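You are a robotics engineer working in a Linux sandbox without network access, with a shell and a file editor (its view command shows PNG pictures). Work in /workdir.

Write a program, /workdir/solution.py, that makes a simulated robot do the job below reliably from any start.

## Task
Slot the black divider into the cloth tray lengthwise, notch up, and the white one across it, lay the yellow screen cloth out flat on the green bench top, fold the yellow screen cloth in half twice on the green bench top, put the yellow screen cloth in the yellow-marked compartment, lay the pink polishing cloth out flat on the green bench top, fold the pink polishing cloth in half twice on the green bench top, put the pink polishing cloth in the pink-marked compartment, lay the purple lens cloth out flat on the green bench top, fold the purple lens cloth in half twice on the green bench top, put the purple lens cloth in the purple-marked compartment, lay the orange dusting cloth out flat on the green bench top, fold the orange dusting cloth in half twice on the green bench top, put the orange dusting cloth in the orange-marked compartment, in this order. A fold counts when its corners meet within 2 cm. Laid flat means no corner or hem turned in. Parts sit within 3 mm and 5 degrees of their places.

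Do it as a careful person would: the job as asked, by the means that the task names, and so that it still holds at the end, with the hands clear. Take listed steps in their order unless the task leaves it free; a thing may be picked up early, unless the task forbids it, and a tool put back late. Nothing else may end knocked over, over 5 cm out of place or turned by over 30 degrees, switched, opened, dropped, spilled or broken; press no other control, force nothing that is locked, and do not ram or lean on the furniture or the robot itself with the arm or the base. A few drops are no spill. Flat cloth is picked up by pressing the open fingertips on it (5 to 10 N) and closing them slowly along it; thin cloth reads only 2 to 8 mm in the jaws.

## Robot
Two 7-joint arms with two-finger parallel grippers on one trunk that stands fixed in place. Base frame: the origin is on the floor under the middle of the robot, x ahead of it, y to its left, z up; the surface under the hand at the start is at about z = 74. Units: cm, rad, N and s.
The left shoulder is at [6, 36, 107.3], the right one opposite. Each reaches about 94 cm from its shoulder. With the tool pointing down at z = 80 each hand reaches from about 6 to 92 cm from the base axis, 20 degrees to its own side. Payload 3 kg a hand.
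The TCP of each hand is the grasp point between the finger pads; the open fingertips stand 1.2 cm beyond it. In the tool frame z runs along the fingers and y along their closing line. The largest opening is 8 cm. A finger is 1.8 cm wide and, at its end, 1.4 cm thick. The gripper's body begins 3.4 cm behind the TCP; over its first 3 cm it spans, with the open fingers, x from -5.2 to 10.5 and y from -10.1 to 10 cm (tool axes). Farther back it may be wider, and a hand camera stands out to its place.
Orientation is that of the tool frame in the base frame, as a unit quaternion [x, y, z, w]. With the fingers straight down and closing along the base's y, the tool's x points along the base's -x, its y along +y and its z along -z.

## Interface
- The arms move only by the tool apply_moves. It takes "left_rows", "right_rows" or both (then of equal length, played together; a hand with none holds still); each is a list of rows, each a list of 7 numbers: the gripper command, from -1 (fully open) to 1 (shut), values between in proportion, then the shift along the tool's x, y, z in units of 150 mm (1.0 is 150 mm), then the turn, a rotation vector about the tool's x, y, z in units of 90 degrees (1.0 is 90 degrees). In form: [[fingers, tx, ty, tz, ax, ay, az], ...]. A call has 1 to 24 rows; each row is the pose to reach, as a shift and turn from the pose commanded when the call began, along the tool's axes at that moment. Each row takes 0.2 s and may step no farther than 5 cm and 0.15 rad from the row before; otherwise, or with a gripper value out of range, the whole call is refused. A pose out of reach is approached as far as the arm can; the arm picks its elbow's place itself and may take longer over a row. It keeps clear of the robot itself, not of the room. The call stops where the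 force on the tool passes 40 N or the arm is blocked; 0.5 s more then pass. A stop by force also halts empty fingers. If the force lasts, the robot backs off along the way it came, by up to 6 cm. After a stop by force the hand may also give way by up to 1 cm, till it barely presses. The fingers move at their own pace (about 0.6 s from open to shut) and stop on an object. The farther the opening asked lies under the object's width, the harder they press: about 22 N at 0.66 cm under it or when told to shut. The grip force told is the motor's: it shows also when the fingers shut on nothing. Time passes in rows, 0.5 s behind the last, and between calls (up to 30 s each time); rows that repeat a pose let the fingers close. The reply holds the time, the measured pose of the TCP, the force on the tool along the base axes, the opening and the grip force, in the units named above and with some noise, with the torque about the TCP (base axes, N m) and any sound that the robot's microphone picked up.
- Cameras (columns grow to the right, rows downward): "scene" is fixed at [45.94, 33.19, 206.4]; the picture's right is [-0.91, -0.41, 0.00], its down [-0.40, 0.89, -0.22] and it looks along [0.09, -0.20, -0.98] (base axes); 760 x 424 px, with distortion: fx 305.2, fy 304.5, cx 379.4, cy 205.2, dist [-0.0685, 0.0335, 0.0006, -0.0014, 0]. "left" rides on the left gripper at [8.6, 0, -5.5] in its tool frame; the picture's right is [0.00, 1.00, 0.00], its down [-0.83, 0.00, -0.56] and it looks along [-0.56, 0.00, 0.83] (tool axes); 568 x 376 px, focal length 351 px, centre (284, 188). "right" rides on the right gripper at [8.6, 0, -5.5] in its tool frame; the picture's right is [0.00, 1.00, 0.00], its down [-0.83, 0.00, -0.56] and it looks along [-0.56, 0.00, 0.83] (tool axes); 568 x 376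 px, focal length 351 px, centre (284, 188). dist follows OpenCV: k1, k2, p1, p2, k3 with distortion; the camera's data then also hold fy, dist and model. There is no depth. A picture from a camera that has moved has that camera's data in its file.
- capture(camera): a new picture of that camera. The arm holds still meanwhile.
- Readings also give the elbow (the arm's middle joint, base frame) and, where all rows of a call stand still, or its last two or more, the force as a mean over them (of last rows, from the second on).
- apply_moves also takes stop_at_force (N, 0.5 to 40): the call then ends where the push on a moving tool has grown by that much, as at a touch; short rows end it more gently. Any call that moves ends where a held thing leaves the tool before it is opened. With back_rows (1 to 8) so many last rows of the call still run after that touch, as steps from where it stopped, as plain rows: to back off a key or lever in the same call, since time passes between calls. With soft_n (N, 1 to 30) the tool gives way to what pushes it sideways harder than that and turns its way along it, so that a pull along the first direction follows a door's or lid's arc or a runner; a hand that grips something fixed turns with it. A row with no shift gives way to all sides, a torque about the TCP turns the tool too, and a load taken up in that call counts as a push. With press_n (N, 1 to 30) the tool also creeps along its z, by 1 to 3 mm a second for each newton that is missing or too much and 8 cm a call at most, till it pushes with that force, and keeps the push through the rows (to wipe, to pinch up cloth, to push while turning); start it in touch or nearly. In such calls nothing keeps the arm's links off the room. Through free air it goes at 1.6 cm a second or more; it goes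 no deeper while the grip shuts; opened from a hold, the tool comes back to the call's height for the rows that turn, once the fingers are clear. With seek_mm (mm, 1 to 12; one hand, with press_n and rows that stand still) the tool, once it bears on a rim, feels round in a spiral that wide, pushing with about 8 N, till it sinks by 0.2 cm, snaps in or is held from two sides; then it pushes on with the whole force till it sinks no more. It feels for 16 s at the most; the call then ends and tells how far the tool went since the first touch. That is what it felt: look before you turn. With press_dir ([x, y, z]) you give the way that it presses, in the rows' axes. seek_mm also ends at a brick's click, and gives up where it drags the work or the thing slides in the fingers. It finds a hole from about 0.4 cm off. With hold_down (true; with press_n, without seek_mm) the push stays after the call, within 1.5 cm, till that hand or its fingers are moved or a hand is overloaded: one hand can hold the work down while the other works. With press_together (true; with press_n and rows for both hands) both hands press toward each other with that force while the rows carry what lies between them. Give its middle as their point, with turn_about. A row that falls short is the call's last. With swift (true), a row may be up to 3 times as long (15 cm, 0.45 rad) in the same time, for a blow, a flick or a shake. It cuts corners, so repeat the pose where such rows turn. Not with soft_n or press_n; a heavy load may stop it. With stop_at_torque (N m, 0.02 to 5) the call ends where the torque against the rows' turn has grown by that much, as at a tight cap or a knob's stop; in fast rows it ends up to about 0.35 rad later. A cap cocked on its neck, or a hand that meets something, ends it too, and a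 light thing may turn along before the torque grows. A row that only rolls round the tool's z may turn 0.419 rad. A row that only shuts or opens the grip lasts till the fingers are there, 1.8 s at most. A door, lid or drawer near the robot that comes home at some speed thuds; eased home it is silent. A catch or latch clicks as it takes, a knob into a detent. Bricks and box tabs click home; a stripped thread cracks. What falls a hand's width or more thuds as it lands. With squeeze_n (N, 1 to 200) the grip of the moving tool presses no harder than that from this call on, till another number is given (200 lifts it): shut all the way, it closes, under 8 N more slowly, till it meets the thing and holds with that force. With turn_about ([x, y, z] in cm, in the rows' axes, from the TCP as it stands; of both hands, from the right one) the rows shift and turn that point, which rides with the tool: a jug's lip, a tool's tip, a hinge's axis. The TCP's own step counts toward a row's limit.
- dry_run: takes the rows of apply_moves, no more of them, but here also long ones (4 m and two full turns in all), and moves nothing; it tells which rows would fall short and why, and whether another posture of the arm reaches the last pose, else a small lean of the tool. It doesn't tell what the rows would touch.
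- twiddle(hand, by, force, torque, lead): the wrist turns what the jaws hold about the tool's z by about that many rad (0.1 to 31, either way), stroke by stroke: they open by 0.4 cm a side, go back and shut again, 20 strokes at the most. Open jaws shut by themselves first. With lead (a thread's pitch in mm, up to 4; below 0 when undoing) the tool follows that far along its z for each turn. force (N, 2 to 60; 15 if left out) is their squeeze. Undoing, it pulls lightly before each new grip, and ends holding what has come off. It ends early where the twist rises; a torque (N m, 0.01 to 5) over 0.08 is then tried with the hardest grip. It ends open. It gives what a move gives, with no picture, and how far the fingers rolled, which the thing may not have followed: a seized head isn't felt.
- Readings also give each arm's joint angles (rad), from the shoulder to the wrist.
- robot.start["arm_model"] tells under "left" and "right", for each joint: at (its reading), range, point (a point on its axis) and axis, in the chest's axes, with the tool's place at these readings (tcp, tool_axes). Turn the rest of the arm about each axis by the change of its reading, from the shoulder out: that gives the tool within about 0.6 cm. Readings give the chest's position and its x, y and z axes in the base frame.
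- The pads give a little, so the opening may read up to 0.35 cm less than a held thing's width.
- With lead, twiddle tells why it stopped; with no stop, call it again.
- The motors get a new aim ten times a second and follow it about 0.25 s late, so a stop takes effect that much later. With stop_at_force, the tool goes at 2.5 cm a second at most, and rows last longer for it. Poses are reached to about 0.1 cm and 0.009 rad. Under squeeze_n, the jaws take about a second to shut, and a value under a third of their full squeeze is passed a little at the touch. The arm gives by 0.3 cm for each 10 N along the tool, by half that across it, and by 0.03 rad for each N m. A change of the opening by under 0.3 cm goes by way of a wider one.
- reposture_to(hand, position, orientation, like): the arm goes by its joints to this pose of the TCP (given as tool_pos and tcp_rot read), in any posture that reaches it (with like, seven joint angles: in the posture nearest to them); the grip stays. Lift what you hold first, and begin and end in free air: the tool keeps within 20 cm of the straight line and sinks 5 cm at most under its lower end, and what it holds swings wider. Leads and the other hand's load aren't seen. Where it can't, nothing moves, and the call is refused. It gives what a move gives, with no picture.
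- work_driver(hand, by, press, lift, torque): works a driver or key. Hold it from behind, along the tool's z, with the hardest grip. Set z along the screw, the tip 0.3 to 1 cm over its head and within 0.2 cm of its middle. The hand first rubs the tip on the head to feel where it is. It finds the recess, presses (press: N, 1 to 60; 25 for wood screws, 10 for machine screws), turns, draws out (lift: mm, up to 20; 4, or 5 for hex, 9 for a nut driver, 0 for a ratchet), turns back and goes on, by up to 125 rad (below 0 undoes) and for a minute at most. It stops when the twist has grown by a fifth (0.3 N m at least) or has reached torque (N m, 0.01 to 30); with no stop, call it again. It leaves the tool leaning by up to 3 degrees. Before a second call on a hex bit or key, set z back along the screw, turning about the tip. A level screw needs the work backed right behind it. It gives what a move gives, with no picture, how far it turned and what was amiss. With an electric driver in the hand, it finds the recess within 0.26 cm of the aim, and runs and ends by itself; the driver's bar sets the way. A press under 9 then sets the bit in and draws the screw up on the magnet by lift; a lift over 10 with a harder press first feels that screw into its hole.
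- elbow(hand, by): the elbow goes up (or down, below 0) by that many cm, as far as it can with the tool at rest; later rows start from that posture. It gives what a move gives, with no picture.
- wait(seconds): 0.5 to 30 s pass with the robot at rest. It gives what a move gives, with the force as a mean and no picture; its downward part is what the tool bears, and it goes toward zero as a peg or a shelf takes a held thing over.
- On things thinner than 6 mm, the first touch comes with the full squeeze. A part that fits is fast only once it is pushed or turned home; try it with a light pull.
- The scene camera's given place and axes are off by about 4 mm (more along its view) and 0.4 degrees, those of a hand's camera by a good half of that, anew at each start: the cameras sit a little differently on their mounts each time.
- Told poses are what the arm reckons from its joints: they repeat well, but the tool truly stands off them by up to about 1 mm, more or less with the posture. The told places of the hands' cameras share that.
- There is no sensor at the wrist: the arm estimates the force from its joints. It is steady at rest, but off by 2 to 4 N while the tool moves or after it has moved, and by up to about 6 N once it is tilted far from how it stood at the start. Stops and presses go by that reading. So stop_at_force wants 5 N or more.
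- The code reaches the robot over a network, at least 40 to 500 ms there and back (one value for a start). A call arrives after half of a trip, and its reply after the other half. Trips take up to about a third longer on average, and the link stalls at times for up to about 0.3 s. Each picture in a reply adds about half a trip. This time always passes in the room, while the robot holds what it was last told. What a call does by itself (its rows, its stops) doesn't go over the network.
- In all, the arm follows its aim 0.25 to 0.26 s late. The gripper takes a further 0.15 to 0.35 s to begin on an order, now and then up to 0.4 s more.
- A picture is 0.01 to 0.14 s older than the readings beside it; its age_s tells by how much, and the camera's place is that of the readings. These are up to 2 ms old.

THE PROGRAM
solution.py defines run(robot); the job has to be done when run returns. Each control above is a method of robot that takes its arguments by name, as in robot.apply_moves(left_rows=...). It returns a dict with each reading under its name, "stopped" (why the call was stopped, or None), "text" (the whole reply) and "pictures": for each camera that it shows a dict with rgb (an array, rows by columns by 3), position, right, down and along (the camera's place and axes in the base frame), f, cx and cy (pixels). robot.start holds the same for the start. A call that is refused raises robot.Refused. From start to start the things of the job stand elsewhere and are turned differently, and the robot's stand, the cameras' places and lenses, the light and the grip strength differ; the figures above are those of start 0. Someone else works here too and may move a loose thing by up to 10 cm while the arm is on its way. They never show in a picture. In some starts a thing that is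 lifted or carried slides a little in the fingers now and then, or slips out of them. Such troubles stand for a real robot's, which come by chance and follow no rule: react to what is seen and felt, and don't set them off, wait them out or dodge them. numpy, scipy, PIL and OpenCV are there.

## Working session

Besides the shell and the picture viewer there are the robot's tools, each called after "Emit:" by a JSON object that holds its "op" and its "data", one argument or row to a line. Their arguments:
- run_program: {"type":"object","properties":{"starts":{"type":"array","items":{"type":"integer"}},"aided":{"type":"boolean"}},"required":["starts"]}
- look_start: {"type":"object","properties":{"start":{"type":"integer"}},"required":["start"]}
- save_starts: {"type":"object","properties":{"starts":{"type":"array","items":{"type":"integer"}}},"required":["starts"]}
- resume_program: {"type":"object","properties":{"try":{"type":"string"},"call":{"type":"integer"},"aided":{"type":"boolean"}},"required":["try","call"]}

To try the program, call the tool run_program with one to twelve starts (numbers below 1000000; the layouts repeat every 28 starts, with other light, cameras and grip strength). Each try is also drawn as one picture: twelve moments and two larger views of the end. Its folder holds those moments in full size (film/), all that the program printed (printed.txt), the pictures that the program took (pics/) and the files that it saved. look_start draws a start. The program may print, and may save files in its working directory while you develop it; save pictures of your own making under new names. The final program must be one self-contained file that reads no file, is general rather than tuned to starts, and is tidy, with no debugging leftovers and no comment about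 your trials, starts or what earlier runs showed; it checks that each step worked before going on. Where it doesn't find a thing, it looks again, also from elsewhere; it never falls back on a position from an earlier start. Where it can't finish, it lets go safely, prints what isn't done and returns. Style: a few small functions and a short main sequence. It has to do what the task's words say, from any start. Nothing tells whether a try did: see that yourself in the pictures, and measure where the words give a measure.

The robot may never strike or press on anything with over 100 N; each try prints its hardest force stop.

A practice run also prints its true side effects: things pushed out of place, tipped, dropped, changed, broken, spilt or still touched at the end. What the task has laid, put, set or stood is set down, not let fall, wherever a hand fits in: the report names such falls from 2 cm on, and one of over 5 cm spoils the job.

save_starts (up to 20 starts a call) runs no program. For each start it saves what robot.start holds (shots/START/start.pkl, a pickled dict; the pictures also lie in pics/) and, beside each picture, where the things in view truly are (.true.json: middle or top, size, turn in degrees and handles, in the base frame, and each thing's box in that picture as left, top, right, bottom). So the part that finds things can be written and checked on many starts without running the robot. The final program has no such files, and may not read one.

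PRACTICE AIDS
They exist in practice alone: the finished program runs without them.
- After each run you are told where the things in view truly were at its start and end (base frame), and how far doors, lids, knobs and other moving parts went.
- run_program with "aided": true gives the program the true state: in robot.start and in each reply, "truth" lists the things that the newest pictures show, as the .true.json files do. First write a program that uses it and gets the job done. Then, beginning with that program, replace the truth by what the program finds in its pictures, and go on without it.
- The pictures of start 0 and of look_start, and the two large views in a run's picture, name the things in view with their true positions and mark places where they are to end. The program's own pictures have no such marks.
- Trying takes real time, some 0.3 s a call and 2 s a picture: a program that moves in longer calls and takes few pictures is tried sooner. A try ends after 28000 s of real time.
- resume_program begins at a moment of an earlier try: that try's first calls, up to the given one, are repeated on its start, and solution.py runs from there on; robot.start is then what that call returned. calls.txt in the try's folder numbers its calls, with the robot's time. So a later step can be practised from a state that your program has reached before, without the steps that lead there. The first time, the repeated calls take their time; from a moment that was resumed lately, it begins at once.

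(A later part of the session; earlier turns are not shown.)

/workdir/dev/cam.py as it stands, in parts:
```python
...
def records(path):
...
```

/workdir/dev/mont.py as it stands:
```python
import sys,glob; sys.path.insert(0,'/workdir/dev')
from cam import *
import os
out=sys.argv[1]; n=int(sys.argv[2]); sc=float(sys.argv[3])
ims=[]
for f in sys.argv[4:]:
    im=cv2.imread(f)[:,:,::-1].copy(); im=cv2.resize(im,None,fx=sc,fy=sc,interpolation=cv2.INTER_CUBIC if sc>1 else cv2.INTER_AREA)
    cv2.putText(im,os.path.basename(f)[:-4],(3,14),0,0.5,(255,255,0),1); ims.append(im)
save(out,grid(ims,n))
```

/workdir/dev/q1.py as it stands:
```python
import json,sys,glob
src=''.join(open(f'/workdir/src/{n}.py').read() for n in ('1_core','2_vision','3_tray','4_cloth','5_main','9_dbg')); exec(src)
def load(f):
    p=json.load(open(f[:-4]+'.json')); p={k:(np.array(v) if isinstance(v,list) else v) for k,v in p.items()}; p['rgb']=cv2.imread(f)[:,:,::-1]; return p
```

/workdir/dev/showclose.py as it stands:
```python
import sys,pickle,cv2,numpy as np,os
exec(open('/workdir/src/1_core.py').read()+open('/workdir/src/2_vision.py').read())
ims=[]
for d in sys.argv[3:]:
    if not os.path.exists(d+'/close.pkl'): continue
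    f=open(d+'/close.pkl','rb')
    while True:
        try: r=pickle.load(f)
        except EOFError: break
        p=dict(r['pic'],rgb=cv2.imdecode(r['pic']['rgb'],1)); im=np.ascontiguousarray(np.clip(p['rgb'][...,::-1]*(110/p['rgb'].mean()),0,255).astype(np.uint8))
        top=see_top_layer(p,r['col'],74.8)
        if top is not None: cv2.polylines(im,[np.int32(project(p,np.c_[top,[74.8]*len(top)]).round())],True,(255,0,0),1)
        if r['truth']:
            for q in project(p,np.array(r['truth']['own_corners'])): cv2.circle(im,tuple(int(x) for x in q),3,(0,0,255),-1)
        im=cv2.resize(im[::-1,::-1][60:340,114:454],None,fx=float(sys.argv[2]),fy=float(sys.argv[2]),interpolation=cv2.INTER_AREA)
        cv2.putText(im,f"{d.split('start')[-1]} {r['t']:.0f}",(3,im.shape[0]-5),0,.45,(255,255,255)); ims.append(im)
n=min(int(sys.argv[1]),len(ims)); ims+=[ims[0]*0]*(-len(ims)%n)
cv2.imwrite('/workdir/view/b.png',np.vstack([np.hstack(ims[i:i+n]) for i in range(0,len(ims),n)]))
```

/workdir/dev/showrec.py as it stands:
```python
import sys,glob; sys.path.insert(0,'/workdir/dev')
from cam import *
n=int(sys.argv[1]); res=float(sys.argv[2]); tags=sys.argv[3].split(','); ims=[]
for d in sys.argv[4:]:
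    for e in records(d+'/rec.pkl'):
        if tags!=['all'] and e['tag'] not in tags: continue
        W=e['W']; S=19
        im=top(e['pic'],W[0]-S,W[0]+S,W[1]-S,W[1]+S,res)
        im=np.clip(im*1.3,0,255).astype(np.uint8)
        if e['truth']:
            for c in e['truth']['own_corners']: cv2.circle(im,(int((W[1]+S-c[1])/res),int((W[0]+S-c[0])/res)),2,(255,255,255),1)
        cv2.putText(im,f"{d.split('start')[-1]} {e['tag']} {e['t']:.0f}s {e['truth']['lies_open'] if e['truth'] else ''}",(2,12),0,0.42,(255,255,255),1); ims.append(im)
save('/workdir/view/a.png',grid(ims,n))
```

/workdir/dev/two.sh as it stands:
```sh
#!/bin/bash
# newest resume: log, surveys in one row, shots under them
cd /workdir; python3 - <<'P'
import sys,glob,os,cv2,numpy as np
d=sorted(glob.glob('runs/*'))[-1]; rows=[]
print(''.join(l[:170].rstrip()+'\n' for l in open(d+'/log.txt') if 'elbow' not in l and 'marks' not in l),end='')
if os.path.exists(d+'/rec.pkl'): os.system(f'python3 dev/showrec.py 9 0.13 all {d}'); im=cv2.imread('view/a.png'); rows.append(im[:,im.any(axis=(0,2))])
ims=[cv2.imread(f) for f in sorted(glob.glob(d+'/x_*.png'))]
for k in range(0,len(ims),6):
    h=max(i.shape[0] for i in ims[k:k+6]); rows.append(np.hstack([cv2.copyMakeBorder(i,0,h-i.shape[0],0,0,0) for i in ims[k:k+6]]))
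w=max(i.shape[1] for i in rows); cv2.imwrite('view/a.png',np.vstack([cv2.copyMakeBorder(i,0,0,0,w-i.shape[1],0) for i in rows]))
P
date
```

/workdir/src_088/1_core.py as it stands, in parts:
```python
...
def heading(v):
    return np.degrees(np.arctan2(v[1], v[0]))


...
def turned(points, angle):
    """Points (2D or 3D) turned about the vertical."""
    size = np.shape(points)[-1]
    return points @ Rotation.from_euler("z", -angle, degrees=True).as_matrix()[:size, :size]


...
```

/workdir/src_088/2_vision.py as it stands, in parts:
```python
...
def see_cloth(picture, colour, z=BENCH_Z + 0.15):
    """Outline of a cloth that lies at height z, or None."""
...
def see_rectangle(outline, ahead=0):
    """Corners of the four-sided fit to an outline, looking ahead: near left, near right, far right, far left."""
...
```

```bash
cd /workdir; ls -ld --time-style=full-iso runs/099* runs/100* ; stat -c '%w %y %n' runs/099*/* runs/100*/* | grep -E "log.txt|solution"; cut -c1-150 runs/099*/log.txt; bash dev/two.sh
```

```text
drwxr-xr-x 4 agent agent 4096 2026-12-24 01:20:16.767909280 +0000 runs/099_start120
drwxr-xr-x 4 agent agent 4096 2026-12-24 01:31:12.763933256 +0000 runs/100_start112
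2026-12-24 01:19:34.491907735 +0000 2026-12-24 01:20:04.274081124 +0000 runs/099_start120/log.txt
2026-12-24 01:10:13.423887228 +0000 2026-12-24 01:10:13.431446481 +0000 runs/099_start120/solution.py
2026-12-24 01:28:34.019927454 +0000 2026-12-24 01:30:54.875932602 +0000 runs/100_start112/log.txt
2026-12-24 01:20:57.967910786 +0000 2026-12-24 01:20:57.972429873 +0000 runs/100_start112/solution.py
   corner 0 press 0.05 391.4 [3.1 0.2 2.2] [15.6 17.7] [-0.5, -1.7]
   swept 403.2 [0.2 2.4 1.3] [20.6 21.1] [2.7, -1.6]
   pressed 406.1 [0.2 2.4 1.1] [20.6 21.1] [5.8, -1.6]
   after 408.1 [0.6 2.  1.8] [20.1 20.7] [-1.6, -2.0]
   corner 2 press 0.05 409.6 [8.8 8.2 0.1] [20.1 20.7] [-1.2, -2.0]
Traceback (most recent call last):
  File "solution.py", line 1257, in run
    if press >= 0: iron(rig, hand, tip, inward, press)
                   ~~~~^^^^^^^^^^^^^^^^^^^^^^^^^^^^^^^
  File "solution.py", line 1236, in iron
    rig.move({hand: way(*((0.3, rise, 0) for rise in (10, 3, 1.5, 0.9)))})
    ~~~~~~~~^^^^^^^^^^^^^^^^^^^^^^^^^^^^^^^^^^^^^^^^^^^^^^^^^^^^^^^^^^^^^^
  File "solution.py", line 156, in move
    raise Mishap(stopped)
<run_path>.Mishap: stopped in row 9 (left hand): the force on the tool passed its limit at 40 N (the readings are from after the stop) (hand on the ot

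   corner 0 press 0.05 350.4 [ 0.1 -1.2  0.1] [31.5 34.6] [-2.6, 0.8]
   swept 360.6 [-0.4 -1.4  0.1] [32.1 34.6] [1.8, 1.3]
   pressed 363.3 [-0.5 -1.4  0.1] [32.2 34.6] [1.9, 1.8]
   after 365.3 [-0.5 -1.4  0.1] [32.2 34.6] [-1.0, 2.4]
   corner 1 press 0.05 366.6 [ 0.1 -0.8  1.9] [32.2 34.6] [-1.6, 1.9]
   swept 377.4 [-1.1  0.5  0.1] [32.2 35.6] [-2.1, 2.6]
   pressed 380.1 [-1.1  0.5  0.1] [32.2 35.6] [-1.6, 4.6]
   after 382.2 [-1.1  0.3  0.4] [32.3 35.6] [-2.2, 0.5]
   corner 2 press 0.05 383.5 [2.2 0.1 2. ] [32.3 35.6] [-2.3, 1.0]
   swept 394.8 [0.5 0.3 0.1] [33.9 35.6] [-0.8, 3.4]
   pressed 397.9 [0.3 0.2 0. ] [34.2 35.7] [-0.1, 6.0]
   after 400.0 [0.9 0.3 1.5] [33.5 35.7] [0.5, -0.2]
 survey yellow lay t 403.7 area 606 (0.98, 75.5) [24.  24.3 24.7 25.  33.5 35.7]
  shape [24.55 24.31 25.06 24.52] blunt 0.50 ragged 0.59
   corner 0 press 0.45 403.7 [-0.1 -1.1  0.1] [33.5 35.7] [-2.9, -1.0]
   swept 414.6 [-0.2 -1.1  0.1] [33.6 35.7] [1.8, -0.2]
   pressed 417.5 [-0.4 -1.1  0.1] [33.8 35.7] [-0.9, -0.6]
   after 419.6 [-0.4 -1.1  0.1] [33.8 35.7] [-3.5, 0.3]
   corner 2 press 0.45 420.8 [0.9 0.2 1.5] [33.8 35.7] [-2.3, 0.2]
   swept 430.9 [-0.1  0.1  0.1] [34.8 35.7] [-2.3, 2.6]
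   pressed 435.2 [-0.1  0.1  0. ] [34.8 35.7] [-2.4, 12.9]
   after 437.3 [0.7 0.2 1.6] [34.  35.7] [-2.2, 0.0]
 survey yellow lay t 441.8 area 612 (0.99, 75.6) [24.2 24.5 24.9 25.1 34.  35.7]
  shape [24.62 24.51 25.14 24.59] blunt 0.39 ragged 0.68
   corner 0 press -1 441.8 [-0.2 -1.   0.1] [34.  35.7] [-2.7, 0.6]
   slid 453.8 [-4.5 -0.8  0.1] [34.6 35.6] [-2.5, 0.0]
   corner 2 press -1 453.8 [ 4.6 -0.4  1.7] [34.6 35.6] [-2.5, 0.0]
   slid 466.1 [ 0.5 -0.5  1.7] [34.9 35.6] [-3.6, -1.0]
 survey yellow lay t 471.0 area 627 (1.0, 75.7) [24.6 24.8 25.  25.1 34.8 35.6]
  shape [25.06 24.96 25.19 24.9 ] blunt 0.37 ragged 0.40
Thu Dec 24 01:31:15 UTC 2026
```

View /workdir/view/a.png

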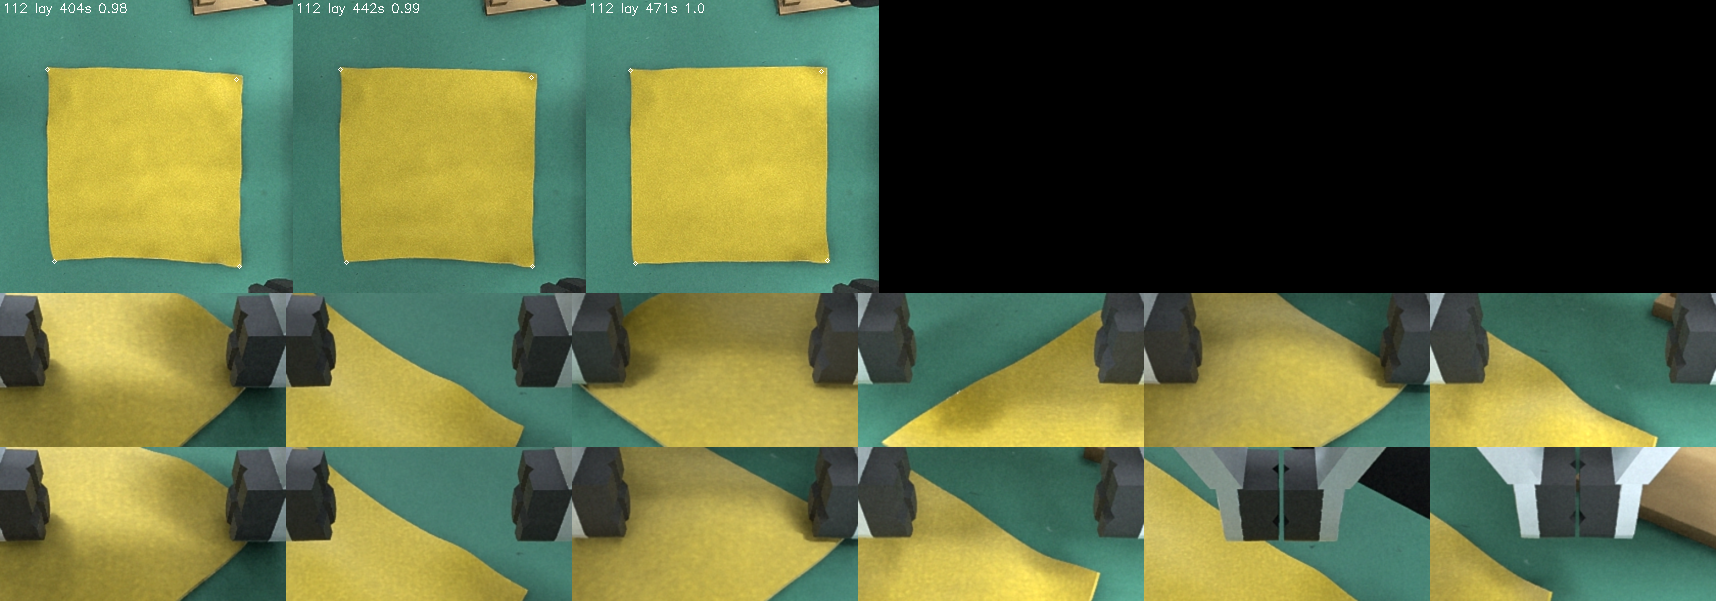

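```bash
cd /workdir
for s in 114 115 116 118 120 121 122; do grep -B8 "survey yellow f1" runs/098_start$s/log.txt | grep -E "pinch|f1" | cut -c1-120 | sed "s/^/$s/"; done; for s in 117 123; do echo == $s; grep -vE "bars|marks|calib|notch" runs/098_start$s/log.txt | cut -c1-200 | sed -n '5,26p'; done
```

```text
114   pinch 648.6 0 [75.49, 75.44] [(12.0, 0.36), (5.6, 0.34)]
114 survey yellow f1 t 668.4 area 286 (0.48, 75.9) [ 0.5  0.7 24.7 25.  25.2 25.5]
115   pinch 344.5 0 [75.47, 75.48] [(15.0, 0.29), (7.6, 0.29)]
115 survey yellow f1 t 362.0 area 320 (0.52, 76.7) [ 2.9  4.5 21.7 24.5 24.5 27.3]
115   pinch 571.0 0 [75.47, 75.47] [(4.5, 0.27), (4.8, 0.27)]
115 survey yellow f1 t 589.5 area 322 (0.52, 75.8) [ 1.5  2.4 22.4 23.6 24.  25.2]
116   pinch 297.5 0 [75.46, 75.44] [(4.0, 0.33), (5.6, 0.44)]
116 survey yellow f1 t 314.3 area 276 (0.46, 76.4) [ 0.9  1.3 23.9 24.6 25.1 25.7]
116   pinch 474.1 0 [75.48, 75.47] [(8.6, 0.26), (5.6, 0.24)]
116 survey yellow f1 t 491.1 area 313 (0.52, 75.6) [ 0.7  2.6 24.2 24.7 25.  25.5]
118   pinch 855.2 0 [75.5, 75.52] [(4.7, 0.33), (6.2, 0.26)]
118 survey yellow f1 t 873.9 area 285 (0.5, 76.5) [ 0.7  1.7 23.6 23.8 24.6 24.9]
120   pinch 413.7 0 [75.46, 75.52] [(2.8, 0.31), (3.1, 0.41)]
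120 survey yellow f1 t 431.2 area 277 (0.47, 76.4) [ 0.7  2.4 23.3 23.9 24.9 25.6]
121   pinch 326.1 0 [75.46, 75.41] [(4.4, 0.34), (4.9, 0.34)]
121 survey yellow f1 t 343.6 area 298 (0.49, 75.8) [ 0.6  1.9 23.5 24.  25.3 25.8]
121   pinch 494.6 0 [75.46, 75.41] [(5.8, 0.34), (4.6, 0.34)]
121 survey yellow f1 t 513.3 area 290 (0.47, 75.7) [ 0.2  1.5 23.7 23.8 25.  25.1]
122   pinch 670.4 0 [75.44, 75.48] [(4.8, 0.3), (3.0, 1.24)]
122 survey yellow f1 t 692.1 area 313 (0.52, 75.6) [ 0.3  2.9 24.1 24.4 24.4 24.6]
== 117
   elbow 26.9 2.2 right [-0.223, -0.01, 0.724] [-0.223, -0.01, 0.724] 0.02 None
   elbow 32.8 2.1 right [-0.204, -0.009, 0.73] [-0.202, -0.007, 0.73] 0.01 None
   pinch 54.9 0 [76.47] [(4.5, 0.49)]
   grips 0.47 28.8 [ 5.4 -0.7  2.1]
   elbow 68.2 3.1 right [-0.309, 0.014, 0.817] [-0.309, 0.016, 0.817] 0.01 None
divider black right [69.6  -4.27] 76.64 [-0.07  0.19]
  took 0.32
   elbow 85.6 2.1 right [-0.686, -0.393, 0.707] [0.051, -0.286, 0.075] 0.06 None
  tray [ 45.18 -30.91] -0.24
    down 92.9 [ 42.9  -30.9   80.37] F [-3.9 -0.7  2.3] ([44.9, -30.9, 77.9], -180.0, 6) [45.6, -31.0]
   seek 110.0 [ 42.05 -31.07  80.39] None []
    down 115.2 [ 42.7  -30.89  80.35] F [0.6 0.8 3.1] ([44.7, -30.9, 77.9], -180.0, 6) [45.7, -31.0]
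   seek 132.5 [ 42.48 -30.43  80.32] None []
    down 137.6 [ 42.99 -30.92  80.29] F [ 0.8 -1.2  1.6] ([45.0, -30.9, 77.9], 180.0, 6) [45.7, -31.0]
   seek 154.7 [ 42.35 -30.68  80.3 ] None []
  tray [ 45.92 -30.9 ] -0.32
    down 164.3 [ 43.68 -30.95  79.9 ] F [ 0.9 -0.9 -0.3] ([45.7, -30.9, 77.6], 180.0, 5) [45.7, -31.0]
   seek 172.7 [ 43.63 -31.34  78.18] stopped in row 2 (right hand): it sank and bears again, or is held from two sides; the commanded pose is now the measured one ['stopped in row 2 (right hand): it s
    down 177.6 [ 43.55 -30.89  81.48] F [3.  0.8 0.7] ([45.7, -30.9, 79.4], 180.0, 0) [45.8, -31.3]
   seek 183.4 [ 43.79 -31.13  79.96] stopped in row 2 (right hand): it sank and bears again, or is held from two sides; the commanded pose is now the measured one ['stopped in row 2 (right hand): it s
    down 188.0 [ 43.73 -30.88  81.38] F [ 1.3 -0.4  0.8] ([45.9, -30.9, 79.3], 180.0, 0) [45.8, -31.3]
   seek 194.6 [ 43.55 -30.57  79.52] stopped in row 2 (right hand): it sank and bears again, or is held from two sides; the commanded pose is now the measured one ['stopped in row 2 (right hand): it s
== 123
   elbow 29.2 1.5 left [0.304, -0.546, -0.337] [-0.04, -0.517, -0.012] 0.02 None
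   elbow 30.7 2.2 right [-0.229, -0.012, 0.723] [-0.229, -0.012, 0.723] 0.0 None
   elbow 37.0 2.3 right [-0.129, 0.024, 0.787] [0.22, 0.021, 0.435] 0.02 None
   pinch 59.8 0 [75.57] [(9.8, 0.82)]
   grips 0.71 16.8 [ 1.3 -0.3  3.3]
   elbow 73.0 2.6 right [0.103, 0.045, 0.536] [0.438, 0.04, 0.195] 0.05 None
divider black right [67.85  2.95] 87.71 [ 0.06 -0.15]
  took 0.32
  tray [ 44.95 -31.03] -0.12
    down 95.8 [ 42.58 -31.13  80.59] F [-4.2 -0.3  0.9] ([44.8, -31.1, 77.9], -180.0, 6) [45.6, -31.0]
   seek 113.0 [ 41.86 -31.47  80.61] None []
    down 118.2 [ 42.51 -31.08  80.6 ] F [-0.9  0.7  1.4] ([44.8, -31.1, 77.9], -180.0, 6) [45.6, -31.0]
   seek 135.5 [ 41.62 -31.33  80.64] None []
    down 141.2 [ 42.58 -31.09  80.68] F [-3.1 -1.3  0. ] ([44.9, -31.1, 78.0], 180.0, 6) [45.6, -31.0]
   seek 156.7 [ 43.19 -31.52  78.5 ] stopped in row 2 (right hand): it sank and bears again, or is held from two sides; the commanded pose is now the measured one ['stopped in row 2 (right hand): it s
  tray [ 45.51 -31.06] -0.17
    down 165.9 [ 43.25 -31.21  81.7 ] F [-0.7 -1.   1. ] ([45.7, -31.2, 79.3], 180.0, 1) [45.6, -31.0]
   seek 181.7 [ 42.87 -31.02  78.51] stopped in row 2 (right hand): it sank and bears again, or is held from two sides; the commanded pose is now the measured one ['stopped in row 2 (right hand): it s
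    down 187.7 [ 43.67 -31.02  80.05] F [-0.9 -0.1  1.8] ([46.3, -31.1, 77.9], 180.0, 6) [45.3, -31.0]
   seek 204.8 [ 43.32 -31.11  80.06] None []
    down 210.5 [ 43.44 -31.07  80.06] F [-0.2 -0.6  2.1] ([46.0, -31.1, 77.9], 180.0, 6) [45.1, -31.0]
   seek 227.6 [ 43.48 -31.64  80.08] None []
```

```bash
cd /workdir; awk '/f1 t 589/{on=1} on' runs/098_start115/log.txt | grep -vE "elbow|marks" | cut -c1-170; ls runs/098_start115/x_*; python3 dev/mont.py view/a.png 5 1.2 runs/098_start115/x_*; python3 dev/showclose.py 5 0.6 runs/098_start115 runs/089* runs/093* runs/091*  runs/066* runs/098_start116
```

```text
 survey yellow f1 t 589.5 area 322 (0.52, 75.8) [ 1.5  2.4 22.4 23.6 24.  25.2]
  shape [12.65 25.94 12.64 25.35] blunt 0.62 ragged 0.69
   rel strip [[-2.2, 1.7, 0.3], [-0.5, 0.4, 1.4], [-24.5, 0.3, 1.3], [-25.7, 0.4, 0.4]] 25.2
   scoop 604.9 {'right': (74.11, 0.34)}
   grips 0.34 10.1 [-0.1  0.   0.2]
   rel scooped [[-5.0, 1.5, 2.3], [-5.1, 0.5, 2.8], [-24.5, 0.3, 1.3], [-25.7, 0.4, 0.3]] 20.9
   pinch 614.5 0 [75.46] [(2.9, 0.23)]
   grips 0.23 16.4 [-10.4  -1.   -0.2] 0.29 8.3 [-0.   0.   0.1]
   grips 0.21 15.8 [-9.7 -0.   3.9] 0.27 8.6 [0.  0.  0.1]
   rel land [[2.6, 1.4, 2.3], [2.3, 0.4, 2.3], [3.0, -0.2, 0.9], [1.9, -0.2, 0.1]] 2.8
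   rel match [[0.9, 0.2, 0.3], [0.2, 0.4, 0.1], [3.0, -0.3, 0.8], [1.9, -0.2, 0.1]] 3.0
   rel match [[2.9, -0.4, 1.0], [1.6, 0.1, 0.3], [3.3, -0.5, 0.9], [1.8, -0.2, 0.1]] 1.9
 survey yellow f2 t 647.5 area 167 (0.27, 76.3) [0.4 0.4 1.4 1.5 1.7 1.9]
  shape [12.66 13.09 13.48 12.85] blunt 0.81 ragged 0.71
   rel before [[-4.8, -6.2, 1.0], [-6.1, -5.8, 0.3], [-4.4, -6.4, 0.9], [-5.9, -6.0, 0.1]] 1.9
   scoop 665.1 {'right': (74.1, 0.29)}
   grips 0.27 3.3 [ 5.8  1.4 10.9]
   rel hang [[-1.9, -5.5, 7.7], [-0.3, -4.2, 4.3], [-0.3, -5.2, 5.0], [0.2, -6.1, 4.9]] 4.0
   rel drape [[-3.6, -6.4, 0.9], [-6.9, -4.8, 1.1], [-6.6, -5.3, 1.2], [-6.2, -6.6, 0.6]] 3.7
 survey yellow in t 681.0 area 162 (0.27, 77.6) [0.7 1.5 2.2 2.2 3.  3.6]
   rel stowed [[-4.1, -6.4, 0.9], [-7.3, -4.7, 1.0], [-6.9, -5.3, 1.1], [-6.3, -6.6, 0.6]] 3.6
  shape [13.6  12.58 12.39 12.62] blunt 1.11 ragged 0.89
DONE yellow 681.0
runs/098_start115/x_01rscoop.png
runs/098_start115/x_02lscoop.png
runs/098_start115/x_03rland.png
runs/098_start115/x_04lland.png
runs/098_start115/x_05rcrease.png
```

View /workdir/view/a.png

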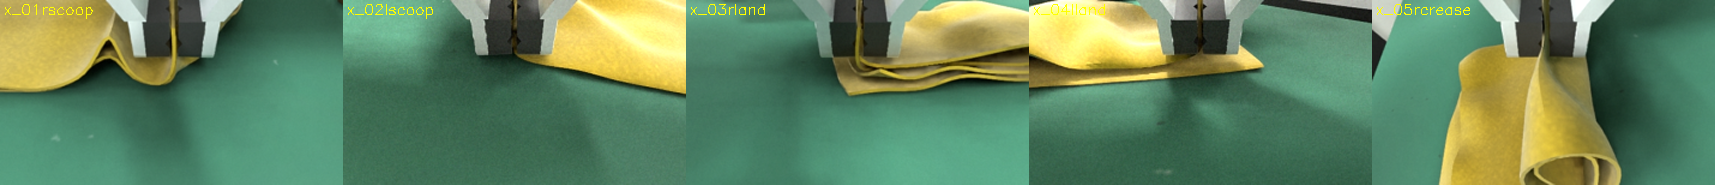

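View /workdir/view/b.png

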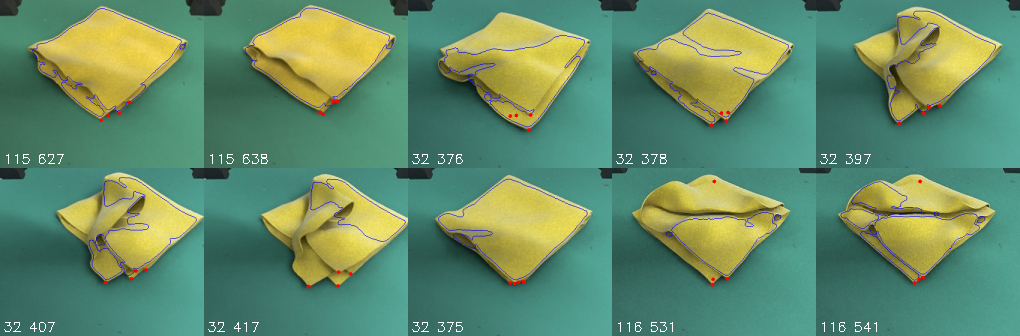

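```bash
cd /workdir; cat > /tmp/a.py <<'P'
import sys; sys.path.insert(0,'/workdir/dev')
exec(open('/workdir/dev/q1.py').read())
import cam,glob
for d in sorted(glob.glob('/workdir/runs/'+sys.argv[1]+'*')):
    for e in cam.records(d+'/rec.pkl'):
        if e['tag']=='f1':
            o=see_cloth(e['pic'],e['col']); box=see_rectangle(o,-18); c=np.array(e['truth']['own_corners'])
            q=turned(c-[*box[0],74],-heading(box[3]-box[0])); q=q[np.lexsort((q[:,2],q[:,0]>12))]
            print(d[-3:],e['t'],round(heading(box[3]-box[0])),round(heading(box[2]-box[1])),q.round(1).tolist(),e['truth']['top_z'])
P
python3 /tmp/a.py 098; grep -E "^(47[0-9]|48[0-9])" runs/098_start116/trace.txt | sed 's/ q\[[^]]*\]//g' | cut -c1-230
```

```text
114 668.4 -18 -18 [[0.5, -10.6, 0.1], [0.2, -10.9, 0.4], [25.7, -10.5, 0.1], [25.2, -10.8, 0.6]] 75.9
115 362.0 -12 -15 [[1.9, -11.9, 0.1], [-0.6, -8.1, 0.1], [26.4, -12.4, 0.3], [23.6, -11.5, 0.5]] 76.7
115 589.5 -18 -18 [[-0.1, -12.2, 0.4], [1.1, -12.4, 1.3], [23.4, -11.0, 0.3], [25.1, -12.2, 1.4]] 75.8
116 314.3 -18 -18 [[0.4, -9.9, 0.1], [-0.3, -10.4, 0.3], [25.4, -10.6, 0.1], [24.3, -11.3, 0.3]] 76.4
116 491.1 -20 -21 [[0.6, -11.7, 0.1], [0.2, -12.2, 0.2], [24.8, -12.6, 0.1], [25.6, -10.1, 0.1]] 75.6
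118 873.9 -10 -18 [[-4.0, -8.9, 0.1], [-4.3, -9.4, 0.3], [20.4, -12.8, 0.5], [19.4, -11.5, 1.1]] 76.5
120 431.2 -18 -17 [[0.2, -10.9, 0.1], [-0.5, -11.0, 0.3], [25.1, -10.7, 0.1], [23.4, -9.7, 1.5]] 76.4
121 343.6 -17 -17 [[0.6, -10.8, 0.1], [0.1, -11.1, 0.2], [25.9, -10.5, 0.4], [24.1, -10.9, 1.0]] 75.8
121 513.3 -18 -17 [[0.7, -11.0, 0.1], [0.6, -11.1, 0.3], [25.8, -10.6, 0.1], [24.4, -10.4, 0.8]] 75.7
122 692.1 -21 -24 [[0.7, -11.7, 0.1], [0.9, -11.7, 0.3], [25.3, -12.3, 0.6], [24.9, -9.4, 1.0]] 75.6
472.5 l [ 46.85  17.    75.47 -90.65   2.92   0.18   0.35] F[-0.3 -0.7  0.4] r [46.93 -4.25 75.73 89.12  3.16 -0.38  0.37] F[1.1 0.6 0.3] {} stopped in row 21 (right hand): the held thing left the tool; the commanded pose is now t
474.1 l [ 46.87  17.    75.43 -90.73   2.76   0.18   0.26] F[-3.   0.3  8.6] r [46.75 -4.26 75.54 89.59  3.08  0.01  0.24] F[2.  1.9 5.6] {} 
475.1 l [ 46.91  17.16  78.02 -90.65   3.32  -0.06   0.26] F[ 0.  -0.9 -0.7] r [46.61 -4.43 77.95 89.1   2.92  0.19  0.24] F[ 0.2  0.8 -1.5] {} 
476.9 l [ 46.84  16.96  89.21 -90.48   2.59  -0.31   0.26] F[-1.1  0.  -1.4] r [46.47 -4.45 89.18 89.36  3.   -0.39  0.24] F[ 0.6  0.  -0.8] {} 
481.0 l [ 33.91  -1.02  89.25 -18.41   3.26  -0.05   0.26] F[1.6 1.1 0.3] r [ 54.66  -7.71  89.18 161.92   3.22   0.16   0.24] F[-1.2  2.1 -0.1] {} 
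484.6 l [ 38.43  13.09  76.22 -17.96   2.92  -0.12   0.26] F[ 2.1 -1.7  0.3] r [ 59.32   6.56  76.39 161.93   2.69  -0.15   0.26] F[-3.1  0.3  3.8] {} 
486.8 l [ 39.38  16.13  80.17 -17.83   3.05  -0.22   3.96] F[-1.3 -0.1 -1.4] r [ 60.34   9.2   80.   162.4    3.26  -0.08   3.96] F[0.  1.9 0.1] {} 
```

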